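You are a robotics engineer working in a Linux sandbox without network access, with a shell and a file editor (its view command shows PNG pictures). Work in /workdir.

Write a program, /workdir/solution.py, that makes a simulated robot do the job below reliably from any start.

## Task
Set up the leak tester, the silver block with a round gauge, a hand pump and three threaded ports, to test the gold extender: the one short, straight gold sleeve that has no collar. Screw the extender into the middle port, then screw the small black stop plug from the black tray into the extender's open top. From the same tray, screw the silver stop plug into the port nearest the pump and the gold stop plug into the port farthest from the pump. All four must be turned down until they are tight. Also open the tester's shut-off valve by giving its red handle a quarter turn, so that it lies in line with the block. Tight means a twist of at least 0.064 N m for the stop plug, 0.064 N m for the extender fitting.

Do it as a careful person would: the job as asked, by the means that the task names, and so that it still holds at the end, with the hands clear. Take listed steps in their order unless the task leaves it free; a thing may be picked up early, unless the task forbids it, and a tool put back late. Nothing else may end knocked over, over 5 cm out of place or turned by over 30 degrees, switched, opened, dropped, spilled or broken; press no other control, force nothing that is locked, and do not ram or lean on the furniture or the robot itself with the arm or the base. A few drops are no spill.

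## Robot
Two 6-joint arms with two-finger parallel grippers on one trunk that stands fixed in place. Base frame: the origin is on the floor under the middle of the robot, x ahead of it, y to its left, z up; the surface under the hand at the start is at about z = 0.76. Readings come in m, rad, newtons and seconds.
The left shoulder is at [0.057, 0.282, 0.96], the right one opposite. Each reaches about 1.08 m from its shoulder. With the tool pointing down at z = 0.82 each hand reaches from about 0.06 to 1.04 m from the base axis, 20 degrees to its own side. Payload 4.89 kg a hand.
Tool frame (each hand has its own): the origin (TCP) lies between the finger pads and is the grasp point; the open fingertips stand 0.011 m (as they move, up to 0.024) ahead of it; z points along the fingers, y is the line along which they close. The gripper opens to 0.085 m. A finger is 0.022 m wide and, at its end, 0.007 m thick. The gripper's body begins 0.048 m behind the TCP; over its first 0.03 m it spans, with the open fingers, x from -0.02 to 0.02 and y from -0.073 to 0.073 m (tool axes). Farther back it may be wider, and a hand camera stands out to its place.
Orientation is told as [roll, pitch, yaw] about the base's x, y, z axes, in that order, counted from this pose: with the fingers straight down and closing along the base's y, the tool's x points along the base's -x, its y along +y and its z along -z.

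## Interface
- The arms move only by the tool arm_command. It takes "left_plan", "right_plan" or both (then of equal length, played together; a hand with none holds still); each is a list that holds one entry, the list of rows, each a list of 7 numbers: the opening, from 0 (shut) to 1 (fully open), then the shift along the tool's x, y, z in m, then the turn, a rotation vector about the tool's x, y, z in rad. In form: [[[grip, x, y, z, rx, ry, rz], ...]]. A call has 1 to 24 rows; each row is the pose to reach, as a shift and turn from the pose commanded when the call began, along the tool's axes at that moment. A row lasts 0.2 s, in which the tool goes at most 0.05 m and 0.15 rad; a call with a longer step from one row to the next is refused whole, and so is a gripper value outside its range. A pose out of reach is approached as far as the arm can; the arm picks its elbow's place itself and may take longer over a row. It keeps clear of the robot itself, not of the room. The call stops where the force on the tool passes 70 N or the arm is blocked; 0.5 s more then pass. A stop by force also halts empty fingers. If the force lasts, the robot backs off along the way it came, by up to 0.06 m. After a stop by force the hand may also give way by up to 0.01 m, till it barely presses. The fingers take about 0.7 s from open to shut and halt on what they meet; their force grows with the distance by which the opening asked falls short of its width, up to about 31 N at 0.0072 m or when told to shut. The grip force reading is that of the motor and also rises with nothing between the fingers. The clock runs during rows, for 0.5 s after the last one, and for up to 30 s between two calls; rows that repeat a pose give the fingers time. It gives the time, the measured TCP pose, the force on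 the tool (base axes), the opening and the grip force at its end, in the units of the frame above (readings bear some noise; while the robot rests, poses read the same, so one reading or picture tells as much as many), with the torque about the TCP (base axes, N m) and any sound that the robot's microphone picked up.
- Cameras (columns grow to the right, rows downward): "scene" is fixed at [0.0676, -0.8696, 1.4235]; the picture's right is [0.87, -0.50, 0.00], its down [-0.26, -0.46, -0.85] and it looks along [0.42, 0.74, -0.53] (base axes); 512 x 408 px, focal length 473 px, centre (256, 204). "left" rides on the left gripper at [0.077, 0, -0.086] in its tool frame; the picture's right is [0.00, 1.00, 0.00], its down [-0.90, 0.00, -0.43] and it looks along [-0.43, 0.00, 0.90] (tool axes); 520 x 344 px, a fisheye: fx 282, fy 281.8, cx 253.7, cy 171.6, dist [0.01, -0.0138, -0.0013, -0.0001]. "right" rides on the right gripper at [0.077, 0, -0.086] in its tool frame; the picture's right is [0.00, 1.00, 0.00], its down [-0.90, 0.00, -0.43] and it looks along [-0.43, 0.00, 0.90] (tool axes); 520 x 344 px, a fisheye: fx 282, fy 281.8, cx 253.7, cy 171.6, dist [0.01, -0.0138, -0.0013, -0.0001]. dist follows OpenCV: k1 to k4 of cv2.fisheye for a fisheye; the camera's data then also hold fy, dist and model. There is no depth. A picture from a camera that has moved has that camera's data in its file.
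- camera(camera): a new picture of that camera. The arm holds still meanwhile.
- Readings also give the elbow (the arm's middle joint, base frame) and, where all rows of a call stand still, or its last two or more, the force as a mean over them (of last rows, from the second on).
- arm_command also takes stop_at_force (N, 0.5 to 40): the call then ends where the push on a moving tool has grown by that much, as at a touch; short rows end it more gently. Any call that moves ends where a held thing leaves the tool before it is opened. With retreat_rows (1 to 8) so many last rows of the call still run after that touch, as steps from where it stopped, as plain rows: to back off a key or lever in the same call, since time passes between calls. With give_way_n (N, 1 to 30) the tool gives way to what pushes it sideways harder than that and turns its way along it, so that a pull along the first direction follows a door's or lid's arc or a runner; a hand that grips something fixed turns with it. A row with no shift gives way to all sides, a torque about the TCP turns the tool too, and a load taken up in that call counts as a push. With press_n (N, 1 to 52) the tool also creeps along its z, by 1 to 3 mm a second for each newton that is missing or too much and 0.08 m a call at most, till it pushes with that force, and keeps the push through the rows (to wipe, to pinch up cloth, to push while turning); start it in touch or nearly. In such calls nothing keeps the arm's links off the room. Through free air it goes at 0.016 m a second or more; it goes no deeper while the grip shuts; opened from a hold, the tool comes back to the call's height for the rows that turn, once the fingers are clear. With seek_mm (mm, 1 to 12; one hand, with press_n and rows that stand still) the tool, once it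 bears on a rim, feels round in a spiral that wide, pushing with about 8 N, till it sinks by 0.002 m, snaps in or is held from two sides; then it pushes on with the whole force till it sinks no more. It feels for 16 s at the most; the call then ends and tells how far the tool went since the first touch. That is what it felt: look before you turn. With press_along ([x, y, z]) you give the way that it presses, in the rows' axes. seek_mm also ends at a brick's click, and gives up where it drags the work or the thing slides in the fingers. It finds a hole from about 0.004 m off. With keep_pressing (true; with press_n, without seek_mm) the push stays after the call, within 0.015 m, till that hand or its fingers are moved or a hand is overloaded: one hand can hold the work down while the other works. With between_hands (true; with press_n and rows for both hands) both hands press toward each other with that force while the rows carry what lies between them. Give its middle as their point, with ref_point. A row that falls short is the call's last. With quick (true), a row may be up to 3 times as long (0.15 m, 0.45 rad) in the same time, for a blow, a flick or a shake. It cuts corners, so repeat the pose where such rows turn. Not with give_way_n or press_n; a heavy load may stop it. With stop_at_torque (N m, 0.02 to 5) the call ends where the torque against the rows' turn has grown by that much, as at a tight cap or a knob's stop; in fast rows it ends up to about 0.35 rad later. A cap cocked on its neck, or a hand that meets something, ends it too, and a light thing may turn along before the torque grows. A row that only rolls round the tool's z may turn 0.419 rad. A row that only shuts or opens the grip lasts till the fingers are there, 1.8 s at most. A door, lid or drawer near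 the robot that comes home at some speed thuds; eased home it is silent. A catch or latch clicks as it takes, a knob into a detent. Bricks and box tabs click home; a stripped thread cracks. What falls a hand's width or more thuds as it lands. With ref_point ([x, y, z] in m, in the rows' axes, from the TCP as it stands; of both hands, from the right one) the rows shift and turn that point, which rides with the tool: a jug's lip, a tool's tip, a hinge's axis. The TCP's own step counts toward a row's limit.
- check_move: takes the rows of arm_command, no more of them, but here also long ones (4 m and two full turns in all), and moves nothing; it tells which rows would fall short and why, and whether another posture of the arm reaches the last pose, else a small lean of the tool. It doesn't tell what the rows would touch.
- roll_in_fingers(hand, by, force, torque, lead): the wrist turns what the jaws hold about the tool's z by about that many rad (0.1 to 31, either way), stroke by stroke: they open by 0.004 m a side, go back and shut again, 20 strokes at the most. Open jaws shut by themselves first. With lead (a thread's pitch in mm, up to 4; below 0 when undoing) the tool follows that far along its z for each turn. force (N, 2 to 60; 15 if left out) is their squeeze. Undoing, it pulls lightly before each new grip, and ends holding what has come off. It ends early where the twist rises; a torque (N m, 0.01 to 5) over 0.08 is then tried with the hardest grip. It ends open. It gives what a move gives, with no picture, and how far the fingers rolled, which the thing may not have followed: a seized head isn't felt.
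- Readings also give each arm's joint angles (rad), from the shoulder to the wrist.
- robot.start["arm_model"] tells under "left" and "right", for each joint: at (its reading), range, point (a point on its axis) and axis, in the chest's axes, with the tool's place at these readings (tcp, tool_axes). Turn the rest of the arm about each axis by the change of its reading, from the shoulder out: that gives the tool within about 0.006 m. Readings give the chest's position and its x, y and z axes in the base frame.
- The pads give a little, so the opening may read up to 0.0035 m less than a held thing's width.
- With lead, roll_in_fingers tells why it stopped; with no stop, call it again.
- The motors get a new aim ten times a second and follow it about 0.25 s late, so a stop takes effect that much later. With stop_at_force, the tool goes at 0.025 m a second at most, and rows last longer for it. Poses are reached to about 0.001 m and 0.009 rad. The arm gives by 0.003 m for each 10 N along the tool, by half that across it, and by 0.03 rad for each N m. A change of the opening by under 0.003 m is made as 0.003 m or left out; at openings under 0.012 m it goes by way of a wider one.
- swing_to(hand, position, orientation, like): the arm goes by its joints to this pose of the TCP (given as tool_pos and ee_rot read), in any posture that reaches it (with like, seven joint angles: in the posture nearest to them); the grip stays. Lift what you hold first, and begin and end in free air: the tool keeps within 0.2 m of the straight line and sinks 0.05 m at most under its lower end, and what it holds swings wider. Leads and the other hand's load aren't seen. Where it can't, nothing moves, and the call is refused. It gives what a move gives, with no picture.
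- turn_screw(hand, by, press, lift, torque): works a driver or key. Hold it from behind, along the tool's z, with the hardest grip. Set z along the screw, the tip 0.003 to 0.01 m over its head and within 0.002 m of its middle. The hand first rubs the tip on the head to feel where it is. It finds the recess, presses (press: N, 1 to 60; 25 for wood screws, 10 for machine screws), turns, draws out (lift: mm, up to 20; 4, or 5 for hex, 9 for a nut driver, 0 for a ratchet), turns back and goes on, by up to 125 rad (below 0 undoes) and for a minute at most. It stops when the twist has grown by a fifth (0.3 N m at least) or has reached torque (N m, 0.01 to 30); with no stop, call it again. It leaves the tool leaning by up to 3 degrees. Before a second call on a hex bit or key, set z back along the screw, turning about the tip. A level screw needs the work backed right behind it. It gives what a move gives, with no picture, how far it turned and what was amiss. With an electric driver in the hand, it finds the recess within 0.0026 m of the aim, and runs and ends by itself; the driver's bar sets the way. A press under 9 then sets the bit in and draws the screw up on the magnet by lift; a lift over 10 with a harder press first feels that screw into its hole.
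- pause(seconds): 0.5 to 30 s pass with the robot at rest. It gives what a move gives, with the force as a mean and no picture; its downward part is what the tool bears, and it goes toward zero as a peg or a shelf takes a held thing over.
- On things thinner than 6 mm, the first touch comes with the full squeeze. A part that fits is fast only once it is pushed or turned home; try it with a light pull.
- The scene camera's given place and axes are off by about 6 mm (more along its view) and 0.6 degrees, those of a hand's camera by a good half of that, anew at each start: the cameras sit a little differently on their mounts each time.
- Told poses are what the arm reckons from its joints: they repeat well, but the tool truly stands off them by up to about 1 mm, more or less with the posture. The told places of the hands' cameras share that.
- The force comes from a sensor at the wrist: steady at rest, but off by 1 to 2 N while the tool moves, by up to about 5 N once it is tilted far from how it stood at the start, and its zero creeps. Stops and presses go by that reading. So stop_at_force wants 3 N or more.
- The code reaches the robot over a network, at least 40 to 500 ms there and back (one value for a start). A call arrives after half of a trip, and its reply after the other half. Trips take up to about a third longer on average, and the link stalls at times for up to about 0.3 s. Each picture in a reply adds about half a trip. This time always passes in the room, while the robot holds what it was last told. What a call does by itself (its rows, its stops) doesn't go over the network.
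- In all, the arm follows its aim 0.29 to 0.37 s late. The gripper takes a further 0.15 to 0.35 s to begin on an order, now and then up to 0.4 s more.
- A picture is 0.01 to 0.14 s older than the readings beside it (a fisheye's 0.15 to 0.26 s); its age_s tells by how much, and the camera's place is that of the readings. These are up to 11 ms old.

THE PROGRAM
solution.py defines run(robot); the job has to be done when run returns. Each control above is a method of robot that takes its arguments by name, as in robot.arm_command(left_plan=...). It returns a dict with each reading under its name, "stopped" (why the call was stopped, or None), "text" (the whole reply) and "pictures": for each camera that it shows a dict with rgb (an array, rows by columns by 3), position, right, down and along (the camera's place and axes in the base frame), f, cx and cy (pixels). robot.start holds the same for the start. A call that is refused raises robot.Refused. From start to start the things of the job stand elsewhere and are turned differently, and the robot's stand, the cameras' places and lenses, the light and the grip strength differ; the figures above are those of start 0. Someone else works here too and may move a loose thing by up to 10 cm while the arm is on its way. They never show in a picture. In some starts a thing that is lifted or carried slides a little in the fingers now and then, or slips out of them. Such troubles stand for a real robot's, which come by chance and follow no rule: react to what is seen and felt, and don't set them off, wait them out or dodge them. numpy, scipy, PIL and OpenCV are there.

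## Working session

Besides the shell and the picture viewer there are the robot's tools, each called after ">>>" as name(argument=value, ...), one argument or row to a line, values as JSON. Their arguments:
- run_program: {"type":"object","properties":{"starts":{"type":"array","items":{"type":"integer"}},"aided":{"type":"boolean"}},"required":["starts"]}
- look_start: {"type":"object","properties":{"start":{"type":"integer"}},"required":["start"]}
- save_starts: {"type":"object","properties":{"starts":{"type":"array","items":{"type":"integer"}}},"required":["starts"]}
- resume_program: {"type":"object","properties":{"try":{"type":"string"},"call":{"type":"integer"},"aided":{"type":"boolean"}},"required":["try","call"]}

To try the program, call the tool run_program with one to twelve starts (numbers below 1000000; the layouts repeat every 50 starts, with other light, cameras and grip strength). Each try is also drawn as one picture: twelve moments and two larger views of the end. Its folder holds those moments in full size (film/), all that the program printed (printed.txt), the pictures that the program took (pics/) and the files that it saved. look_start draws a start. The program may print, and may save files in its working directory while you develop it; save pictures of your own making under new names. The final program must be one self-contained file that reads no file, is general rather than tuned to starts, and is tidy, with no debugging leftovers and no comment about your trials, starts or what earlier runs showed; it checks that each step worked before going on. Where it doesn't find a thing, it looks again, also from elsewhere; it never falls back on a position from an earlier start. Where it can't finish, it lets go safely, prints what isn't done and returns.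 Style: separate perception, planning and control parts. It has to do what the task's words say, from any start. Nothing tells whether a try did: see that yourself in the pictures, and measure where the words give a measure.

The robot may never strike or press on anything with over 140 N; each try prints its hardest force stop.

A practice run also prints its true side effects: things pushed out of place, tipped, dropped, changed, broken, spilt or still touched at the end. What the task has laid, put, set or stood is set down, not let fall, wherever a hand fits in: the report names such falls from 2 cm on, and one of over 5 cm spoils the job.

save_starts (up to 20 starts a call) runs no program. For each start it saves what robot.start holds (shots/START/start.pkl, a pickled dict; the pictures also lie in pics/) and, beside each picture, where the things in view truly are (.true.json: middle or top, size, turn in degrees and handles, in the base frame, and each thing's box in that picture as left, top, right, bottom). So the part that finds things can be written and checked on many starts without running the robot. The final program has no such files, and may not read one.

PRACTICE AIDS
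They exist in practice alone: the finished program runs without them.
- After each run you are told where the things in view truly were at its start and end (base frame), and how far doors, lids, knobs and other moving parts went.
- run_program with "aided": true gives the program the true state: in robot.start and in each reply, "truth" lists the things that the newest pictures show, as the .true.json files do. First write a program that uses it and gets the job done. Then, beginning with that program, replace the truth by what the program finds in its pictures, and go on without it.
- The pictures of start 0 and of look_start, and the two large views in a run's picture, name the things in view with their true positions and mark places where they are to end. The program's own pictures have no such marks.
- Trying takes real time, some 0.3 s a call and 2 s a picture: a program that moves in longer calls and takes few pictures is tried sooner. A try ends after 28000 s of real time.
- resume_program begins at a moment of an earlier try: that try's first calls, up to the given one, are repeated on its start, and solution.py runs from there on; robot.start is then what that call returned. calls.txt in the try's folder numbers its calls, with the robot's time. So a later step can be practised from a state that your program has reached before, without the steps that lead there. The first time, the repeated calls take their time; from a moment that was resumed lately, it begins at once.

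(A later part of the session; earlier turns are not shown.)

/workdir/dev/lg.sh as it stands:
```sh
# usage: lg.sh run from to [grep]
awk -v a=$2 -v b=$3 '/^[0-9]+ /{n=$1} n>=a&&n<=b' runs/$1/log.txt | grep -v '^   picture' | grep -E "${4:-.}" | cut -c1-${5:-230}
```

```bash
cd /workdir && sh dev/lg.sh 022_start5 118 228 "" 150 | awk '{print}' | cut -c1-150 | head -130
```

```text
118 L move<rise<travel t236.7 p[0.3824,0.2927,0.8748] r[-0.002,-0.004,1.499] F[-1.2,-0.3,0.5] Tz0.0 w0.0852 f0.0 
119 L move<travel<look_at t240.4 p[0.5348,0.1046,0.8752] r[0.0,0.0,0.01] F[-0.3,0.0,1.2] Tz0.01 w0.0852 f0.1 
120 L look<look_at<sight_tester
   measure_tester -> ('Frame', [0.5446, 0.1053], 0.008) (0.0s)
121 L move<travel<look_at t243.1 p[0.3979,-0.0038,0.8551] r[-0.002,0.0,0.002] F[-0.1,0.8,1.0] Tz0.02 w0.0852 f0.1 
122 L look<look_at<sight_plugs
   spot_tray -> ('Frame', [0.3979, 0.0005], 0.0) (0.0s)
   measure_tray -> ('Frame', [0.3994, 0.0005], 0.0) (0.1s)
   find_plugs -> {'gold stop plug': [0.3964, -0.0385, 0.775], 'silver stop plug': [0.3949, 0.0405, 0.775], 'black stop plug': [0.3779, 0.0205, 0.775]}
   plan_grasp -> [0.1571, 0.0001] (0.0s)
   plan_grasp -> [1.2566, 0.0046] (0.0s)
123 L move<travel<pick t246.7 p[0.3951,0.0405,0.8132] r[0.002,0.002,1.255] F[-0.3,0.6,0.9] Tz0.02 w0.024 f0.2 
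124 L look<pick<shift_plug
   pinpoint -> [0.3952, 0.0405, 0.775] (0.0s)
125 L move<grasp<pick t248.1 p[0.3951,0.0405,0.8133] r[0.002,0.002,1.255] F[-0.4,0.5,0.6] Tz0.03 w0.024 f0.0 
126 L probe<grasp<pick t250.8 p[0.3949,0.0406,0.7907] r[0.002,0.002,1.255] F[-0.4,0.2,0.7] Tz0.02 w0.024 f0.0 
127 L grip<grasp<pick t252.1 p[0.3949,0.0406,0.7908] r[0.002,0.002,1.255] F[-0.2,0.3,0.7] Tz0.02 w0.018 f39.3 
   plan_grasp -> [0.0, 0.008] (0.0s)
128 L move<rise<carry t253.5 p[0.3947,0.0408,0.8049] r[0.002,0.002,1.255] F[-0.2,0.0,1.9] Tz0.01 w0.018 f39.4  T('stop',0.395,0.04,0.784,-9.0,0)
129 L move<travel<carry t256.6 p[0.4076,-0.0011,0.8051] r[0.0,-0.002,-0.002] F[-0.2,0.4,1.2] Tz0.01 w0.018 f39.3  T('stop',0.408,-0.001,0.784,-81.0,0)
130 L probe<touch_down<set_down t258.3 p[0.4076,-0.0011,0.7943] r[0.0,-0.002,-0.002] F[-0.8,0.2,0.8] Tz0.02 w0.018 f40.5  T('stop',0.408,-0.001,0.773,
131 L probe<touch_down<set_down t260.4 p[0.4076,-0.0014,0.7909] r[0.0,-0.002,-0.002] F[-0.3,0.3,1.5] Tz0.02 w0.018 f40.2 stopped in row 8 (left hand):
132 L feel<check_load<probe t261.5 p[0.4076,-0.0014,0.7909] r[0.0,-0.002,-0.002] F[-0.5,0.3,1.3] Tz0.02 w0.018 f39.6 
133 L nudge<ease_off<touch_down t262.7 p[0.4076,-0.0014,0.7909] r[0.0,-0.002,-0.002] F[-0.3,0.2,1.3] Tz0.02 w0.018 f39.9 
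134 L grip<set_down<shift_plug t264.0 p[0.4076,-0.0014,0.7909] r[0.0,-0.002,-0.002] F[-0.2,0.2,1.2] Tz0.02 w0.0244 f0.1 
135 L move<rise<set_down t265.9 p[0.4074,-0.0009,0.8161] r[0.0,-0.002,-0.002] F[-0.4,0.5,2.0] Tz0.0 w0.0244 f0.1 
136 L move<rise<travel t267.2 p[0.4076,-0.0011,0.8547] r[0.0,-0.002,-0.002] F[-0.9,0.0,0.6] Tz0.01 w0.0244 f0.1 
137 L move<travel<look_at t268.4 p[0.3998,0.0005,0.8545] r[0.0,-0.002,-0.002] F[-0.8,0.3,0.8] Tz0.01 w0.0852 f0.0 
138 L look<look_at<sight_plugs
   spot_tray -> ('Frame', [0.3955, 0.0005], 0.0) (0.0s)
   measure_tray -> ('Frame', [0.3995, 0.001], 0.0) (0.1s)
   find_plugs -> {'gold stop plug': [0.3965, -0.0385, 0.775], 'silver stop plug': [0.4075, -0.001, 0.775], 'black stop plug': [0.378, 0.02, 0.775]} (0
   plan_grasp -> [0.0, 0.003] (0.0s)
139 L move<travel<pick t270.4 p[0.3778,0.0199,0.8131] r[0.002,0.002,0.0] F[-0.9,0.7,1.3] Tz0.01 w0.0244 f0.1 
140 L look<pick<fetch_plug
   pinpoint -> [0.3782, 0.02, 0.775] (0.0s)
141 L move<grasp<pick t271.9 p[0.3778,0.0198,0.8132] r[0.002,0.002,0.0] F[-0.8,0.8,1.2] Tz0.01 w0.0244 f0.1 
142 L probe<grasp<pick t274.5 p[0.3783,0.0201,0.7908] r[0.002,0.002,0.0] F[-0.7,-0.2,1.2] Tz0.02 w0.0244 f0.1 
143 L grip<grasp<pick t276.0 p[0.3783,0.02,0.7909] r[0.002,0.0,0.0] F[-0.5,-0.4,1.1] Tz0.02 w0.018 f40.2  T('stop',0.379,0.02,0.769,-72.0,1)
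144 L move<rise<carry t278.1 p[0.378,0.0198,0.8508] r[0.002,0.002,0.0] F[-0.2,1.1,1.0] Tz0.01 w0.018 f39.9  T('stop',0.378,0.02,0.829,-72.0,1)
145 L move<travel<carry t281.0 p[0.5446,0.1055,0.8508] r[0.0,0.002,0.405] F[-0.7,0.6,1.1] Tz0.02 w0.018 f39.3  T('stop',0.545,0.105,0.829,-49.0,1)
146 L move<start_thread<<genexpr> t282.2 p[0.5447,0.1053,0.8464] r[0.0,0.002,0.414] F[-0.5,0.5,0.9] Tz0.02 w0.018 f39.6  T('stop',0.545,0.105,0.825,-4
147 L feel<start_thread<<genexpr> t283.3 p[0.5447,0.1053,0.8465] r[0.0,0.002,0.414] F[-0.5,0.5,0.9] Tz0.02 w0.018 f39.7 
148 L probe<start_thread<<genexpr> t285.6 p[0.5445,0.1052,0.8429] r[0.002,0.002,0.414] F[0.5,-0.3,2.1] Tz0.02 w0.018 f40.0 stopped in row 8 (left hand
149 L feel<check_load<probe t286.6 p[0.5445,0.1052,0.8429] r[0.002,0.002,0.414] F[0.4,-0.4,2.1] Tz0.02 w0.018 f40.0 
150 L roll<start_thread<<genexpr> t289.5 p[0.5444,0.1053,0.8427] r[0.004,-0.002,-0.384] F[-0.3,0.8,1.2] Tz0.03 w0.018 f39.9  T('stop',0.545,0.105,0.82
151 L nudge<is_held_down<start_thread t290.8 p[0.5444,0.1053,0.8428] r[0.004,0.0,-0.384] F[0.1,0.4,-7.7] Tz0.0 w0.018 f39.7 
152 L nudge<start_thread<<genexpr> t292.1 p[0.5444,0.1053,0.8428] r[0.004,-0.002,-0.384] F[-1.1,0.9,0.6] Tz0.0 w0.018 f39.3 
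   start_thread -> True (0.0s)
153 L grip<insert<fit t293.4 p[0.5445,0.1053,0.8428] r[0.004,-0.001,-0.393] F[-0.7,0.5,1.7] Tz0.01 w0.0216 f0.1  T('stop',0.545,0.105,0.821,-94.0,0)
154 L move<insert<fit t295.6 p[0.5446,0.1052,0.8409] r[0.005,-0.002,0.407] F[-0.1,0.2,1.5] Tz0.02 w0.0216 f0.0 
155 L roll<run_down<insert t305.7 p[0.545,0.1054,0.841] r[-0.004,0.0,0.412] F[0.3,0.2,1.1] Tz0.02 w0.0212 f0.1  T('stop',0.545,0.105,0.821,101.0,0)
156 L roll<run_down<insert t315.6 p[0.5446,0.1053,0.8413] r[-0.003,-0.002,0.415] F[-0.2,0.5,1.5] Tz0.01 w0.0216 f0.0  T('stop',0.545,0.105,0.82,-62.0,
157 L roll<run_down<insert t324.5 p[0.5451,0.1053,0.8414] r[-0.002,-0.001,0.414] F[-0.4,0.2,1.5] Tz0.01 w0.0208 f0.1  T('stop',0.545,0.105,0.82,-158.0
158 L roll<run_down<insert t333.9 p[0.5448,0.1057,0.8413] r[0.0,0.002,0.413] F[-0.5,0.5,1.8] Tz0.02 w0.0216 f0.0  T('stop',0.545,0.105,0.819,63.0,0)
159 L roll<run_down<insert t342.8 p[0.5449,0.1051,0.8412] r[0.0,0.0,0.413] F[-0.2,0.2,1.0] Tz0.01 w0.0216 f0.1  T('stop',0.545,0.105,0.819,-62.0,0)
160 L roll<run_down<insert t345.5 p[0.545,0.1051,0.8412] r[0.0,0.0,0.413] F[-0.8,0.5,1.0] Tz0.01 w0.0216 f0.1  T('stop',0.545,0.105,0.818,-92.0,0)
161 L move<travel<fit t346.8 p[0.545,0.1052,0.8412] r[0.0,0.0,0.41] F[-0.9,0.5,1.1] Tz0.02 w0.0216 f0.0 
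162 L feel<firm_stroke<tighten t347.9 p[0.545,0.1051,0.8412] r[0.0,0.0,0.41] F[-0.9,0.3,1.1] Tz0.02 w0.0216 f0.0 
163 L grip<firm_stroke<tighten t349.1 p[0.5446,0.1052,0.8414] r[-0.002,0.0,0.408] F[0.3,-1.8,1.1] Tz0.0 w0.0176 f40.0 
164 L roll<firm_stroke<tighten t350.2 p[0.5446,0.1052,0.8413] r[-0.002,0.0,0.213] F[-0.3,0.1,0.8] Tz0.03 w0.0176 f39.7  T('stop',0.545,0.105,0.818,-10
165 L roll<firm_stroke<tighten t351.3 p[0.5446,0.1052,0.8413] r[0.0,0.0,0.009] F[-0.5,0.3,0.8] Tz0.03 w0.0176 f39.6  T('stop',0.545,0.105,0.818,-115.0
166 L roll<firm_stroke<tighten t352.4 p[0.5446,0.1052,0.8412] r[0.0,0.0,-0.192] F[-0.3,-0.1,1.2] Tz0.03 w0.0176 f40.2  T('stop',0.545,0.105,0.818,-127
167 L roll<firm_stroke<tighten t353.4 p[0.5446,0.1052,0.8412] r[0.0,0.0,-0.393] F[-0.3,0.4,1.6] Tz0.02 w0.0176 f39.3  T('stop',0.545,0.105,0.818,-138.
168 L grip<tighten<fit t355.1 p[0.5446,0.1052,0.8412] r[0.0,0.0,-0.391] F[-0.1,0.2,1.5] Tz0.01 w0.0212 f0.0 
169 L move<tighten<fit t357.4 p[0.5447,0.1051,0.8413] r[0.0,0.0,0.407] F[-0.2,0.3,0.4] Tz0.01 w0.0212 f0.0 
170 L feel<firm_stroke<tighten t358.5 p[0.5447,0.1051,0.8413] r[0.0,0.0,0.407] F[-0.3,0.4,0.6] Tz0.02 w0.0212 f0.1 
171 L grip<firm_stroke<tighten t359.9 p[0.5447,0.1052,0.8413] r[0.0,0.0,0.407] F[-0.3,0.5,0.7] Tz0.01 w0.018 f39.9 
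172 L roll<firm_stroke<tighten t361.0 p[0.5447,0.1052,0.8413] r[0.0,0.0,0.211] F[0.1,0.0,1.6] Tz0.03 w0.018 f39.6  T('stop',0.545,0.105,0.818,-149.0,0
173 L roll<firm_stroke<tighten t362.1 p[0.5447,0.1052,0.8412] r[0.0,0.0,0.014] F[-0.2,0.1,1.0] Tz0.04 w0.018 f39.4  T('stop',0.545,0.105,0.818,-161.0,
174 L roll<firm_stroke<tighten t363.2 p[0.5447,0.1052,0.8412] r[0.0,0.0,-0.187] F[-0.1,-0.1,1.7] Tz0.03 w0.018 f39.5  T('stop',0.545,0.105,0.818,-172.
175 L roll<firm_stroke<tighten t364.3 p[0.5447,0.1051,0.8412] r[0.0,0.0,-0.387] F[-0.3,0.8,1.6] Tz0.02 w0.018 f40.0  T('stop',0.545,0.105,0.818,176.0,
176 L grip<tighten<fit t365.5 p[0.5448,0.1051,0.8412] r[0.0,0.0,-0.387] F[-0.3,0.5,1.7] Tz0.01 w0.0212 f0.1 
177 L move<tighten<fit t367.8 p[0.5448,0.1051,0.8413] r[0.0,0.0,0.41] F[-0.6,0.5,1.6] Tz0.02 w0.0212 f0.0 
178 L feel<firm_stroke<tighten t368.9 p[0.5448,0.1051,0.8413] r[0.0,0.0,0.41] F[-0.4,0.5,1.6] Tz0.01 w0.0212 f0.1 
179 L grip<firm_stroke<tighten t370.2 p[0.5448,0.1052,0.8413] r[0.0,-0.002,0.41] F[-0.9,0.8,1.7] Tz0.01 w0.0176 f40.2 
180 L roll<firm_stroke<tighten t371.2 p[0.5448,0.1052,0.8413] r[0.0,0.0,0.208] F[-0.4,0.1,1.4] Tz0.02 w0.0176 f39.7  T('stop',0.545,0.105,0.818,165.0,
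181 L roll<firm_stroke<tighten t372.3 p[0.5448,0.1052,0.8412] r[0.0,0.0,0.012] F[0.0,-0.4,1.3] Tz0.02 w0.0176 f40.1  T('stop',0.545,0.105,0.818,154.0,
182 L roll<firm_stroke<tighten t373.4 p[0.5448,0.1051,0.8412] r[0.0,0.0,-0.189] F[-0.3,-0.6,1.6] Tz0.02 w0.0176 f40.1  T('stop',0.545,0.105,0.818,142.
183 L roll<firm_stroke<tighten t374.5 p[0.5448,0.1051,0.8411] r[0.0,0.0,-0.389] F[-0.7,0.0,1.4] Tz0.02 w0.0176 f39.6  T('stop',0.545,0.105,0.818,131.0
184 L grip<tighten<fit t376.2 p[0.5448,0.1051,0.8412] r[0.0,0.0,-0.389] F[-0.4,-0.1,1.2] Tz0.01 w0.0212 f0.1 
185 L move<tighten<fit t378.4 p[0.5449,0.1051,0.8412] r[0.0,-0.002,0.41] F[-0.2,0.6,1.0] Tz0.01 w0.0212 f0.0 
186 L feel<firm_stroke<tighten t379.5 p[0.5449,0.1051,0.8412] r[0.0,-0.002,0.41] F[-0.1,0.2,0.9] Tz0.01 w0.0212 f0.1 
187 L grip<firm_stroke<tighten t380.8 p[0.5449,0.1052,0.8413] r[0.0,-0.002,0.41] F[-0.6,0.1,0.6] Tz0.01 w0.018 f39.8 
188 L roll<firm_stroke<tighten t381.9 p[0.5449,0.1052,0.8413] r[0.0,0.0,0.211] F[-1.2,0.5,1.1] Tz0.02 w0.018 f39.5  T('stop',0.545,0.105,0.818,119.0,0
189 L roll<firm_stroke<tighten t382.9 p[0.5449,0.1051,0.8412] r[0.0,0.0,0.009] F[-0.7,0.1,1.6] Tz0.02 w0.018 f39.7  T('stop',0.545,0.105,0.818,108.0,0
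190 L roll<firm_stroke<tighten t384.0 p[0.5449,0.1051,0.8412] r[0.001,0.0,-0.187] F[-0.1,0.1,1.2] Tz0.02 w0.018 f39.7  T('stop',0.545,0.105,0.818,96.0
191 L roll<firm_stroke<tighten t385.1 p[0.5448,0.105,0.8411] r[0.002,0.0,-0.389] F[-0.8,0.0,1.4] Tz0.04 w0.018 f39.9  T('stop',0.545,0.105,0.818,85.0,
192 L grip<tighten<fit t386.4 p[0.5449,0.105,0.8412] r[0.002,0.0,-0.391] F[-0.6,0.1,1.5] Tz0.02 w0.0212 f0.0 
193 L move<tighten<fit t388.6 p[0.5447,0.1054,0.8413] r[0.002,0.0,0.41] F[-0.1,0.7,1.0] Tz0.01 w0.0212 f0.0 
194 L feel<firm_stroke<tighten t389.7 p[0.5447,0.1054,0.8413] r[0.002,0.0,0.408] F[0.0,0.6,1.0] Tz0.01 w0.0212 f0.0 
195 L grip<firm_stroke<tighten t391.0 p[0.5448,0.1052,0.8414] r[0.002,0.0,0.408] F[0.0,-0.5,1.4] Tz0.01 w0.0176 f40.5 
196 L roll<firm_stroke<tighten t392.1 p[0.5448,0.1052,0.8414] r[0.002,0.0,0.21] F[-0.1,0.2,1.3] Tz0.02 w0.0176 f39.7  T('stop',0.545,0.105,0.818,73.0,
197 L roll<firm_stroke<tighten t393.2 p[0.5448,0.1051,0.8413] r[0.002,0.0,0.009] F[-0.9,1.0,2.1] Tz0.02 w0.0176 f39.7  T('stop',0.545,0.105,0.818,62.0
198 L roll<firm_stroke<tighten t394.2 p[0.5448,0.1051,0.8413] r[0.002,0.0,-0.194] F[-0.7,0.1,1.0] Tz0.02 w0.0176 f40.2  T('stop',0.545,0.105,0.818,50.
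199 L roll<firm_stroke<tighten t395.3 p[0.5448,0.105,0.8413] r[0.003,0.0,-0.388] F[-0.7,0.6,1.2] Tz0.02 w0.0176 f39.5  T('stop',0.545,0.105,0.818,39.0
200 L grip<tighten<fit t396.6 p[0.5448,0.105,0.8413] r[0.003,0.0,-0.388] F[-0.7,0.7,1.0] Tz0.01 w0.0212 f0.0 
201 L move<tighten<fit t398.9 p[0.5449,0.105,0.8414] r[0.003,-0.002,0.407] F[0.1,0.6,0.5] Tz0.01 w0.0212 f0.1 
202 L feel<firm_stroke<tighten t400.0 p[0.5449,0.105,0.8414] r[0.003,-0.002,0.407] F[-0.2,0.4,0.6] Tz-0.01 w0.0212 f0.0 
203 L grip<firm_stroke<tighten t401.2 p[0.545,0.105,0.8415] r[0.003,-0.002,0.407] F[-0.2,1.2,0.8] Tz-0.01 w0.018 f39.6 
204 L roll<firm_stroke<tighten t402.3 p[0.5449,0.1051,0.8414] r[0.002,-0.002,0.213] F[-0.4,-0.5,0.6] Tz0.01 w0.018 f39.6  T('stop',0.545,0.105,0.818,2
205 L roll<firm_stroke<tighten t403.4 p[0.5449,0.105,0.8414] r[0.002,-0.002,0.012] F[-1.3,-0.1,0.6] Tz0.03 w0.018 f39.7  T('stop',0.545,0.105,0.818,17
206 L roll<firm_stroke<tighten t404.5 p[0.5449,0.105,0.8414] r[0.002,-0.002,-0.089] F[-0.8,0.3,0.4] Tz0.04 w0.018 f40.2  T('stop',0.545,0.105,0.818,11
207 L roll<firm_stroke<tighten t405.5 p[0.545,0.105,0.8413] r[0.0,0.002,-0.19] F[0.0,0.1,1.3] Tz0.02 w0.018 f39.3  T('stop',0.545,0.105,0.817,5.0,0)
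208 L roll<firm_stroke<tighten t406.6 p[0.545,0.105,0.8413] r[0.002,0.001,-0.391] F[-0.9,0.3,0.9] Tz0.03 w0.018 f39.4  T('stop',0.545,0.105,0.817,-6.0
209 L grip<tighten<fit t407.9 p[0.545,0.1049,0.8413] r[0.002,0.001,-0.391] F[-0.8,0.4,1.0] Tz0.01 w0.0212 f0.0 
210 L move<tighten<fit t410.2 p[0.5443,0.106,0.8414] r[0.002,0.0,0.412] F[-0.7,-0.5,1.2] Tz0.0 w0.0212 f0.1 
211 L feel<firm_stroke<tighten t411.3 p[0.5443,0.1059,0.8414] r[0.002,0.0,0.41] F[-0.8,-0.7,0.8] Tz0.0 w0.0212 f0.1 
212 L grip<firm_stroke<tighten t412.7 p[0.5447,0.105,0.8418] r[0.0,0.0,0.41] F[0.8,-2.9,1.4] Tz0.0 w0.0172 f39.8 
213 L roll<firm_stroke<tighten t413.8 p[0.5447,0.105,0.8417] r[0.0,0.002,0.209] F[-0.1,-0.3,0.9] Tz0.02 w0.0172 f39.7  T('stop',0.545,0.105,0.817,-18.
214 L roll<firm_stroke<tighten t414.9 p[0.5447,0.105,0.8417] r[0.002,0.002,0.012] F[-0.5,0.6,1.0] Tz0.06 w0.0172 f40.0  T('stop',0.545,0.105,0.817,-29
215 L roll<firm_stroke<tighten t416.0 p[0.5447,0.105,0.8417] r[0.002,0.002,-0.091] F[-0.8,0.2,1.0] Tz0.09 w0.0172 f39.5  T('stop',0.545,0.105,0.817,-3
216 L roll<firm_stroke<tighten t417.0 p[0.5447,0.105,0.8417] r[0.002,0.002,-0.138] F[0.0,0.7,0.4] Tz0.09 w0.0172 f39.2  T('stop',0.545,0.105,0.817,-38
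217 L roll<firm_stroke<tighten t418.1 p[0.5447,0.105,0.8416] r[0.002,0.002,-0.189] F[-0.8,0.4,0.8] Tz0.11 w0.0172 f39.7  T('stop',0.545,0.105,0.817,-4
218 L feel<firm_stroke<tighten t419.2 p[0.5447,0.105,0.8416] r[0.002,0.002,-0.189] F[-0.9,0.6,0.9] Tz0.1 w0.0172 f39.8 
219 L roll<firm_stroke<tighten t420.3 p[0.5447,0.105,0.8416] r[0.002,0.002,-0.234] F[-0.4,-0.1,1.5] Tz0.12 w0.0172 f40.0  T('stop',0.545,0.105,0.817,-
220 L feel<firm_stroke<tighten t421.4 p[0.5447,0.105,0.8416] r[0.002,0.002,-0.234] F[-0.5,-0.1,1.4] Tz0.12 w0.0172 f40.2 
221 L roll<firm_stroke<tighten t422.4 p[0.5447,0.105,0.8416] r[0.002,0.002,-0.282] F[-1.1,0.1,0.8] Tz0.12 w0.0172 f39.9  T('stop',0.545,0.105,0.817,-4
222 L feel<firm_stroke<tighten t423.5 p[0.5447,0.105,0.8416] r[0.002,0.002,-0.282] F[-1.1,-0.1,0.8] Tz0.11 w0.0172 f40.1 
223 L roll<firm_stroke<tighten t424.6 p[0.5447,0.1051,0.8416] r[0.002,0.002,-0.33] F[-0.6,0.5,0.4] Tz0.19 w0.0172 f39.9  T('stop',0.545,0.105,0.817,-4
224 L feel<firm_stroke<tighten t425.7 p[0.5447,0.1051,0.8416] r[0.002,0.002,-0.33] F[-0.8,0.5,0.6] Tz0.18 w0.0172 f39.6 
225 L grip<tighten<fit t427.2 p[0.5447,0.1051,0.8416] r[0.002,0.002,-0.338] F[-0.5,0.5,0.4] Tz0.0 w0.0212 f0.1  T('stop',0.545,0.105,0.817,-48.0,0)
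   tighten -> True (0.1s)
226 L grip<fit t428.4 p[0.5447,0.1051,0.8416] r[0.002,0.002,-0.338] F[-0.5,0.4,0.5] Tz0.0 w0.026 f0.1 
227 L move<rise<fit t430.1 p[0.5445,0.1056,0.8751] r[0.002,0.002,-0.338] F[-0.2,1.0,1.0] Tz0.01 w0.026 f0.1 
## Done: screw the black plug into the extender.
228 L move<travel<look_at t432.0 p[0.535,0.1055,0.8757] r[0.002,0.0,0.005] F[0.2,1.1,0.9] Tz0.01 w0.0852 f0.0 
```

>>> run_program(
  starts=[60,62,63,64,66,67,68,69,71,72,73,74],
  aided=true,
)

```text
start 60: the program ran to its end; ended at 660 s after 284 calls; force stops 0; side effects: none; picture: runs/023_start60/film.png
truly, at the start (base frame, m): second test port middle [0.495, 0.105, 0.796], turned -90.0 degrees; extender fitting middle [0.458, -0.266, 0.77], turned 49.0 degrees; first test port middle [0.495, 0.151, 0.796], turned -90.0 degrees; third test port middle [0.495, 0.059, 0.796], turned -90.0 degrees; shut-off valve middle [0.533, 0.185, 0.809], turned to 90.0 degrees (shut 0.0, open 90.0); air pump plunger middle [0.533, 0.223, 0.92], slid to -0.0 (shut 0.0, open 0.05); poly bag middle [0.583, -0.123, 0.772], turned -90.0 degrees; poly bag middle [0.569, -0.164, 0.772], turned -91.0 degrees; poly bag middle [0.519, -0.168, 0.77], turned -90.0 degrees; poly bag middle [0.53, -0.118, 0.769], turned -90.0 degrees; elbow fitting swivel middle [0.554, -0.202, 0.769], turned to -0.0 degrees (shut 0.0, open 360.0); elbow fitting middle [0.569, -0.202, 0.77], turned -45.0 degrees; elbow fitting middle [0.531, -0.206, 0.769], turned -90.0 degrees; elbow fitting swivel middle [0.516, -0.204, 0.769], turned to -0.0 degrees (shut 0.0, open 360.0); elbow fitting middle [0.569, -0.221, 0.77], turned -67.0 degrees; elbow fitting swivel middle [0.554, -0.221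, 0.769], turned to 0.0 degrees (shut 0.0, open 360.0)
truly, at the end (base frame, m): second test port middle [0.495, 0.105, 0.796], turned -90.0 degrees; extender fitting middle [0.495, 0.105, 0.806], turned 79.0 degrees; first test port middle [0.495, 0.151, 0.796], turned -90.0 degrees; third test port middle [0.495, 0.059, 0.796], turned -90.0 degrees; shut-off valve middle [0.533, 0.185, 0.809], turned to -0.0 degrees (shut 0.0, open 90.0); fitting collar middle [0.503, -0.493, 0.776], turned -90.0 degrees; zip bag middle [0.517, -0.592, 0.766], turned -91.0 degrees; barbed fitting middle [0.503, -0.493, 0.771], turned -90.0 degrees; fitting collar middle [0.495, -0.465, 0.774], turned -18.0 degrees; used elbow fitting swivel middle [0.503, 0.656, 0.773], turned to -0.0 degrees (shut 0.0, open 360.0); zip bag middle [0.556, -0.609, 0.77], turned -94.0 degrees; zip bag middle [0.537, -0.546, 0.764], turned -90.0 degrees; used elbow fitting middle [0.518, 0.657, 0.772], turned -84.0 degrees; zip bag middle [0.538, -0.63, 0.765], turned -90.0 degrees; fitting collar middle [0.52, -0.466, 0.774], turned 10.0 degrees; fitting collar middle [0.494, -0.437, 0.774], turned -16.0 degrees
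truly, parts that move: shut-off valve turns from 0 (shut) to 90 (open) degrees: 90 at the start, -0 to 90 on the way, -0 at the end; air pump plunger slides from 0 (shut) to 50 (open) mm: -0 at the start, -0 to -0 on the way, -0 at the end; elbow fitting swivel turns from 0 (shut) to 360 (open) degrees: -0 at the start, -0 to -0 on the way, -0 at the end; elbow fitting swivel turns from 0 (shut) to 360 (open) degrees: -0 at the start, -0 to -0 on the way, -0 at the end; elbow fitting swivel turns from 0 (shut) to 360 (open) degrees: 0 at the start, 0 to 0 on the way, 0 at the end; vent button slides from 0 (shut) to 3 (open) mm: -0 at the start, -0 to -0 on the way, -0 at the end; used elbow fitting swivel turns from 0 (shut) to 360 (open) degrees: -0 at the start, -0 to -0 on the way, -0 at the end; elbow fitting swivel turns from 0 (shut) to 360 (open) degrees: -0 at the start, -0 to -0 on the way, -0 at the end
[5] Done: find the leak tester.
[38] Trouble: the gold extender was no longer where it had been seen.
[92] Done: screw the extender into the middle port.
[163] Done: screw the black plug into the extender.
[214] Done: screw the silver plug in near the pump.
[270] Done: screw the gold plug in far from the pump.
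[282] Done: open the shut-off valve.

start 62: the program ran to its end; ended at 804 s after 390 calls; force stops 0; side effects: none; picture: runs/023_start62/film.png
truly, at the start (base frame, m): second test port middle [0.495, 0.105, 0.796], turned -90.0 degrees; extender fitting middle [0.464, -0.301, 0.77], turned -127.0 degrees; first test port middle [0.495, 0.151, 0.796], turned -90.0 degrees; third test port middle [0.495, 0.059, 0.796], turned -90.0 degrees; shut-off valve middle [0.533, 0.185, 0.809], turned to 90.0 degrees (shut 0.0, open 90.0); air pump plunger middle [0.533, 0.223, 0.92], slid to -0.0 (shut 0.0, open 0.05); reservoir cap middle [0.73, 0.395, 0.946], turned -90.0 degrees; bottle cap middle [0.77, 0.185, 0.943], turned -102.0 degrees; bottle cap middle [0.79, 0.28, 0.943], turned -80.0 degrees; funnel middle [0.655, 0.245, 0.822], turned -90.0 degrees; radiator middle [0.525, 0.395, 0.778], turned -87.0 degrees; vent button middle [0.54, 0.057, 0.792], slid to -0.0 (shut 0.0, open 0.003); distilled water bottle middle [0.77, 0.185, 0.854], turned -102.0 degrees; coolant bottle middle [0.79, 0.28, 0.854], turned -80.0 degrees; poly bag middle [0.531, -0.118, 0.769], turned -90.0 degrees; poly bag middle [0.583, -0.123, 0.772], turned -90.0 degrees
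truly, at the end (base frame, m): second test port middle [0.495, 0.105, 0.796], turned -90.0 degrees; extender fitting middle [0.495, 0.105, 0.806], turned -103.0 degrees; first test port middle [0.495, 0.151, 0.796], turned -90.0 degrees; third test port middle [0.495, 0.059, 0.796], turned -90.0 degrees; shut-off valve middle [0.533, 0.185, 0.809], turned to -0.0 degrees (shut 0.0, open 90.0); fitting collar middle [0.503, -0.493, 0.776], turned -90.0 degrees; zip bag middle [0.517, -0.592, 0.766], turned -91.0 degrees; barbed fitting middle [0.503, -0.493, 0.771], turned -90.0 degrees; used elbow fitting swivel middle [0.503, 0.656, 0.773], turned to -0.0 degrees (shut 0.0, open 360.0); fitting collar middle [0.495, -0.465, 0.774], turned -18.0 degrees; zip bag middle [0.556, -0.609, 0.77], turned -94.0 degrees; zip bag middle [0.537, -0.546, 0.764], turned -90.0 degrees; used elbow fitting middle [0.518, 0.657, 0.772], turned -84.0 degrees; zip bag middle [0.538, -0.63, 0.765], turned -90.0 degrees; fitting collar middle [0.52, -0.466, 0.774], turned 10.0 degrees; fitting collar middle [0.494, -0.437, 0.774], turned -16.0 degrees
truly, parts that move: shut-off valve turns from 0 (shut) to 90 (open) degrees: 90 at the start, -0 to 90 on the way, -0 at the end; air pump plunger slides from 0 (shut) to 50 (open) mm: -0 at the start, -0 to -0 on the way, -0 at the end; vent button slides from 0 (shut) to 3 (open) mm: -0 at the start, -0 to -0 on the way, -0 at the end; used elbow fitting swivel turns from 0 (shut) to 360 (open) degrees: -0 at the start, -0 to -0 on the way, -0 at the end; elbow fitting swivel turns from 0 (shut) to 360 (open) degrees: -0 at the start, -0 to -0 on the way, -0 at the end; elbow fitting swivel turns from 0 (shut) to 360 (open) degrees: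 -0 at the start, -0 to -0 on the way, -0 at the end; elbow fitting swivel turns from 0 (shut) to 360 (open) degrees: -0 at the start, -0 to -0 on the way, -0 at the end; elbow fitting swivel turns from 0 (shut) to 360 (open) degrees: 0 at the start, 0 to 0 on the way, 0 at the end
[5] Done: find the leak tester.
[88] Done: screw the extender into the middle port.
[194] Done: screw the black plug into the extender.
[292] Done: screw the silver plug in near the pump.
[376] Done: screw the gold plug in far from the pump.
[388] Done: open the shut-off valve.

start 63: the program ran to its end; ended at 782 s after 412 calls; force stops 0; side effects: none; picture: runs/023_start63/film.png
truly, at the start (base frame, m): second test port middle [0.495, 0.105, 0.796], turned -90.0 degrees; extender fitting middle [0.481, -0.262, 0.77], turned -105.0 degrees; first test port middle [0.495, 0.151, 0.796], turned -90.0 degrees; third test port middle [0.495, 0.059, 0.796], turned -90.0 degrees; shut-off valve middle [0.533, 0.185, 0.809], turned to 90.0 degrees (shut 0.0, open 90.0); air pump plunger middle [0.533, 0.223, 0.92], slid to -0.0 (shut 0.0, open 0.05); reservoir cap middle [0.73, 0.395, 0.946], turned -90.0 degrees; bottle cap middle [0.79, 0.28, 0.943], turned -80.0 degrees; bottle cap middle [0.77, 0.185, 0.943], turned -102.0 degrees; radiator middle [0.525, 0.394, 0.778], turned -87.0 degrees; funnel middle [0.655, 0.245, 0.822], turned -90.0 degrees; poly bag middle [0.569, -0.164, 0.772], turned -91.0 degrees; elbow fitting middle [0.569, -0.202, 0.77], turned -45.0 degrees; poly bag middle [0.583, -0.123, 0.772], turned -90.0 degrees; elbow fitting middle [0.569, -0.221, 0.77], turned -67.0 degrees; elbow fitting swivel middle [0.554, -0.202, 0.769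], turned to -0.0 degrees (shut 0.0, open 360.0)
truly, at the end (base frame, m): second test port middle [0.495, 0.105, 0.796], turned -90.0 degrees; extender fitting middle [0.495, 0.105, 0.806], turned -82.0 degrees; first test port middle [0.495, 0.151, 0.796], turned -90.0 degrees; third test port middle [0.495, 0.059, 0.796], turned -90.0 degrees; shut-off valve middle [0.533, 0.185, 0.809], turned to -0.0 degrees (shut 0.0, open 90.0); fitting collar middle [0.503, -0.493, 0.776], turned -90.0 degrees; zip bag middle [0.517, -0.592, 0.766], turned -91.0 degrees; barbed fitting middle [0.503, -0.493, 0.771], turned -90.0 degrees; fitting collar middle [0.495, -0.465, 0.774], turned -18.0 degrees; used elbow fitting swivel middle [0.503, 0.656, 0.773], turned to -0.0 degrees (shut 0.0, open 360.0); zip bag middle [0.556, -0.609, 0.77], turned -94.0 degrees; zip bag middle [0.537, -0.546, 0.764], turned -90.0 degrees; zip bag middle [0.538, -0.63, 0.765], turned -90.0 degrees; used elbow fitting middle [0.518, 0.657, 0.772], turned -84.0 degrees; fitting collar middle [0.52, -0.466, 0.774], turned 10.0 degrees; fitting collar middle [0.494, -0.437, 0.774], turned -16.0 degrees
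truly, parts that move: shut-off valve turns from 0 (shut) to 90 (open) degrees: 90 at the start, -0 to 90 on the way, -0 at the end; air pump plunger slides from 0 (shut) to 50 (open) mm: -0 at the start, -0 to -0 on the way, -0 at the end; elbow fitting swivel turns from 0 (shut) to 360 (open) degrees: -0 at the start, -0 to -0 on the way, -0 at the end; vent button slides from 0 (shut) to 3 (open) mm: -0 at the start, -0 to -0 on the way, -0 at the end; used elbow fitting swivel turns from 0 (shut) to 360 (open) degrees: -0 at the start, -0 to -0 on the way, -0 at the end; elbow fitting swivel turns from 0 (shut) to 360 (open) degrees: -0 at the start, -0 to -0 on the way, -0 at the end; elbow fitting swivel turns from 0 (shut) to 360 (open) degrees: -0 at the start, -0 to -0 on the way, -0 at the end; elbow fitting swivel turns from 0 (shut) to 360 (open) degrees: -0 at the start, -0 to -0 on the way, -0 at the end
[5] Done: find the leak tester.
[91] Done: screw the extender into the middle port.
[199] Done: screw the black plug into the extender.
[295] Done: screw the silver plug in near the pump.
[398] Done: screw the gold plug in far from the pump.
[410] Done: open the shut-off valve.

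start 64: the program ran to its end; ended at 673 s after 313 calls; force stops 0; side effects: none; picture: runs/023_start64/film.png
truly, at the start (base frame, m): second test port middle [0.545, 0.205, 0.796], turned -90.0 degrees; extender fitting middle [0.554, -0.255, 0.77], turned 28.0 degrees; first test port middle [0.545, 0.251, 0.796], turned -90.0 degrees; third test port middle [0.545, 0.159, 0.796], turned -90.0 degrees; shut-off valve middle [0.583, 0.285, 0.809], turned to 90.0 degrees (shut 0.0, open 90.0); air pump plunger middle [0.583, 0.323, 0.92], slid to -0.0 (shut 0.0, open 0.05); reservoir cap middle [0.78, 0.495, 0.946], turned -90.0 degrees; bottle cap middle [0.82, 0.285, 0.943], turned -102.0 degrees; bottle cap middle [0.84, 0.38, 0.943], turned -80.0 degrees; funnel middle [0.705, 0.345, 0.822], turned -90.0 degrees; radiator middle [0.575, 0.495, 0.778], turned -87.0 degrees; vent button middle [0.59, 0.157, 0.792], slid to -0.0 (shut 0.0, open 0.003); poly bag middle [0.569, -0.068, 0.77], turned -90.0 degrees; poly bag middle [0.581, -0.018, 0.769], turned -90.0 degrees; elbow fitting swivel middle [0.566, -0.104, 0.769], turned to -0.0 degrees (shut 0.0, open 360.0); elbow fitting swivel middle [0.566, -0.124, 0.769], turned to -0.0 degrees (shut 0.0, open 360.0)
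truly, at the end (base frame, m): second test port middle [0.545, 0.205, 0.796], turned -90.0 degrees; extender fitting middle [0.545, 0.205, 0.806], turned 52.0 degrees; first test port middle [0.545, 0.251, 0.796], turned -90.0 degrees; third test port middle [0.545, 0.159, 0.796], turned -90.0 degrees; shut-off valve middle [0.583, 0.285, 0.809], turned to -0.0 degrees (shut 0.0, open 90.0); air pump plunger middle [0.583, 0.323, 0.92], slid to -0.0 (shut 0.0, open 0.05); zip bag middle [0.567, -0.492, 0.766], turned -91.0 degrees; zip bag middle [0.588, -0.53, 0.765], turned -90.0 degrees; radiator middle [0.575, 0.495, 0.778], turned -87.0 degrees; zip bag middle [0.584, -0.556, 0.764], turned -90.0 degrees; zip bag middle [0.606, -0.509, 0.77], turned -94.0 degrees; zip bag middle [0.607, -0.491, 0.766], turned -90.0 degrees; zip bag middle [0.587, -0.446, 0.764], turned -90.0 degrees; fitting collar middle [0.553, -0.393, 0.776], turned -90.0 degrees; barbed fitting middle [0.553, -0.393, 0.771], turned -90.0 degrees; used elbow fitting swivel middle [0.553, 0.756, 0.773], turned to -0.0 degrees (shut 0.0, open 360.0)
truly, parts that move: shut-off valve turns from 0 (shut) to 90 (open) degrees: 90 at the start, -0 to 90 on the way, -0 at the end; air pump plunger slides from 0 (shut) to 50 (open) mm: -0 at the start, -0 to -0 on the way, -0 at the end; vent button slides from 0 (shut) to 3 (open) mm: -0 at the start, -0 to -0 on the way, -0 at the end; elbow fitting swivel turns from 0 (shut) to 360 (open) degrees: -0 at the start, -0 to -0 on the way, -0 at the end; elbow fitting swivel turns from 0 (shut) to 360 (open) degrees: -0 at the start, -0 to -0 on the way, -0 at the end; used elbow fitting swivel turns from 0 (shut) to 360 (open) degrees: -0 at the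 start, -0 to -0 on the way, -0 at the end; elbow fitting swivel turns from 0 (shut) to 360 (open) degrees: -0 at the start, -0 to -0 on the way, -0 at the end; elbow fitting swivel turns from 0 (shut) to 360 (open) degrees: 0 at the start, 0 to 0 on the way, 0 at the end
[5] Done: find the leak tester.
[87] Done: screw the extender into the middle port.
[172] Done: screw the black plug into the extender.
[233] Done: screw the silver plug in near the pump.
[299] Done: screw the gold plug in far from the pump.
[311] Done: open the shut-off valve.

start 66: the program ran to its end; ended at 889 s after 388 calls; force stops 0; side effects: none; picture: runs/023_start66/film.png
truly, at the start (base frame, m): second test port middle [0.495, 0.105, 0.796], turned -90.0 degrees; extender fitting middle [0.452, -0.144, 0.77], turned -163.0 degrees; first test port middle [0.495, 0.151, 0.796], turned -90.0 degrees; third test port middle [0.495, 0.059, 0.796], turned -90.0 degrees; shut-off valve middle [0.533, 0.185, 0.809], turned to 90.0 degrees (shut 0.0, open 90.0); air pump plunger middle [0.533, 0.223, 0.92], slid to -0.0 (shut 0.0, open 0.05); reservoir cap middle [0.73, 0.395, 0.946], turned -90.0 degrees; bottle cap middle [0.77, 0.185, 0.943], turned -102.0 degrees; bottle cap middle [0.79, 0.28, 0.943], turned -80.0 degrees; funnel middle [0.655, 0.245, 0.822], turned -90.0 degrees; radiator middle [0.525, 0.394, 0.778], turned -87.0 degrees; distilled water bottle middle [0.77, 0.185, 0.854], turned -102.0 degrees; coolant bottle middle [0.79, 0.28, 0.854], turned -80.0 degrees; vent button middle [0.54, 0.057, 0.792], slid to -0.0 (shut 0.0, open 0.003); poly bag middle [0.583, -0.123, 0.772], turned -90.0 degrees; poly bag middle [0.569, -0.164, 0.772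], turned -91.0 degrees
truly, at the end (base frame, m): second test port middle [0.495, 0.105, 0.796], turned -90.0 degrees; extender fitting middle [0.495, 0.105, 0.806], turned -139.0 degrees; first test port middle [0.495, 0.151, 0.796], turned -90.0 degrees; third test port middle [0.495, 0.059, 0.796], turned -90.0 degrees; shut-off valve middle [0.533, 0.185, 0.809], turned to -0.0 degrees (shut 0.0, open 90.0); fitting collar middle [0.503, -0.493, 0.776], turned -90.0 degrees; zip bag middle [0.517, -0.592, 0.766], turned -91.0 degrees; barbed fitting middle [0.503, -0.493, 0.771], turned -90.0 degrees; fitting collar middle [0.495, -0.465, 0.774], turned -18.0 degrees; used elbow fitting swivel middle [0.503, 0.656, 0.773], turned to -0.0 degrees (shut 0.0, open 360.0); zip bag middle [0.556, -0.609, 0.77], turned -94.0 degrees; zip bag middle [0.537, -0.546, 0.764], turned -90.0 degrees; zip bag middle [0.538, -0.63, 0.765], turned -90.0 degrees; used elbow fitting middle [0.518, 0.657, 0.772], turned -84.0 degrees; fitting collar middle [0.52, -0.466, 0.774], turned 10.0 degrees; fitting collar middle [0.494, -0.437, 0.774], turned -16.0 degrees
truly, parts that move: shut-off valve turns from 0 (shut) to 90 (open) degrees: 90 at the start, -0 to 90 on the way, -0 at the end; air pump plunger slides from 0 (shut) to 50 (open) mm: -0 at the start, -0 to -0 on the way, -0 at the end; vent button slides from 0 (shut) to 3 (open) mm: -0 at the start, -0 to -0 on the way, -0 at the end; used elbow fitting swivel turns from 0 (shut) to 360 (open) degrees: -0 at the start, -0 to -0 on the way, -0 at the end; elbow fitting swivel turns from 0 (shut) to 360 (open) degrees: -0 at the start, -0 to -0 on the way, -0 at the end; elbow fitting swivel turns from 0 (shut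) to 360 (open) degrees: -0 at the start, -0 to -0 on the way, -0 at the end; elbow fitting swivel turns from 0 (shut) to 360 (open) degrees: -0 at the start, -0 to -0 on the way, -0 at the end; elbow fitting swivel turns from 0 (shut) to 360 (open) degrees: 0 at the start, 0 to 0 on the way, 0 at the end
[5] Done: find the leak tester.
[99] Done: screw the extender into the middle port.
[191] Done: screw the black plug into the extender.
[276] Done: screw the silver plug in near the pump.
[374] Done: screw the gold plug in far from the pump.
[386] Done: open the shut-off valve.

start 67: the program ran to its end; ended at 766 s after 371 calls; force stops 0; side effects: none; picture: runs/023_start67/film.png
truly, at the start (base frame, m): second test port middle [0.495, 0.155, 0.796], turned -90.0 degrees; extender fitting middle [0.455, -0.239, 0.77], turned 27.0 degrees; first test port middle [0.495, 0.201, 0.796], turned -90.0 degrees; third test port middle [0.495, 0.109, 0.796], turned -90.0 degrees; shut-off valve middle [0.533, 0.235, 0.809], turned to 90.0 degrees (shut 0.0, open 90.0); air pump plunger middle [0.533, 0.273, 0.92], slid to -0.0 (shut 0.0, open 0.05); reservoir cap middle [0.73, 0.445, 0.946], turned -90.0 degrees; bottle cap middle [0.79, 0.33, 0.943], turned -80.0 degrees; bottle cap middle [0.77, 0.235, 0.943], turned -102.0 degrees; poly bag middle [0.583, -0.073, 0.772], turned -90.0 degrees; poly bag middle [0.569, -0.114, 0.772], turned -91.0 degrees; poly bag middle [0.53, -0.068, 0.769], turned -90.0 degrees; poly bag middle [0.519, -0.118, 0.77], turned -90.0 degrees; funnel middle [0.655, 0.295, 0.822], turned -90.0 degrees; elbow fitting middle [0.569, -0.152, 0.77], turned -45.0 degrees; elbow fitting swivel middle [0.554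, -0.152, 0.769], turned to -0.0 degrees (shut 0.0, open 360.0)
truly, at the end (base frame, m): second test port middle [0.495, 0.155, 0.796], turned -90.0 degrees; extender fitting middle [0.495, 0.155, 0.806], turned 60.0 degrees; first test port middle [0.495, 0.201, 0.796], turned -90.0 degrees; third test port middle [0.495, 0.109, 0.796], turned -90.0 degrees; shut-off valve middle [0.533, 0.235, 0.809], turned to -0.0 degrees (shut 0.0, open 90.0); zip bag middle [0.517, -0.542, 0.766], turned -91.0 degrees; zip bag middle [0.538, -0.58, 0.765], turned -90.0 degrees; zip bag middle [0.556, -0.559, 0.77], turned -94.0 degrees; zip bag middle [0.533, -0.606, 0.764], turned -90.0 degrees; fitting collar middle [0.503, -0.443, 0.776], turned -90.0 degrees; zip bag middle [0.537, -0.496, 0.764], turned -90.0 degrees; zip bag middle [0.557, -0.542, 0.766], turned -90.0 degrees; barbed fitting middle [0.503, -0.443, 0.771], turned -90.0 degrees; used elbow fitting swivel middle [0.503, 0.706, 0.773], turned to -0.0 degrees (shut 0.0, open 360.0); radiator middle [0.525, 0.444, 0.778], turned -87.0 degrees; fitting collar middle [0.495, -0.415, 0.774], turned -18.0 degrees
truly, parts that move: shut-off valve turns from 0 (shut) to 90 (open) degrees: 90 at the start, -0 to 90 on the way, -0 at the end; air pump plunger slides from 0 (shut) to 50 (open) mm: -0 at the start, -0 to -0 on the way, -0 at the end; elbow fitting swivel turns from 0 (shut) to 360 (open) degrees: -0 at the start, -0 to -0 on the way, -0 at the end; vent button slides from 0 (shut) to 3 (open) mm: -0 at the start, -0 to -0 on the way, -0 at the end; used elbow fitting swivel turns from 0 (shut) to 360 (open) degrees: -0 at the start, -0 to -0 on the way, -0 at the end; elbow fitting swivel turns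 from 0 (shut) to 360 (open) degrees: -0 at the start, -0 to -0 on the way, -0 at the end; elbow fitting swivel turns from 0 (shut) to 360 (open) degrees: -0 at the start, -0 to -0 on the way, -0 at the end; elbow fitting swivel turns from 0 (shut) to 360 (open) degrees: -0 at the start, -0 to -0 on the way, -0 at the end
[5] Done: find the leak tester.
[38] Trouble: the gold extender was no longer where it had been seen.
[98] Done: screw the extender into the middle port.
[195] Done: screw the black plug into the extender.
[271] Done: screw the silver plug in near the pump.
[357] Done: screw the gold plug in far from the pump.
[369] Done: open the shut-off valve.

start 68: the program ran to its end; ended at 856 s after 387 calls; force stops 0; side effects: none; picture: runs/023_start68/film.png
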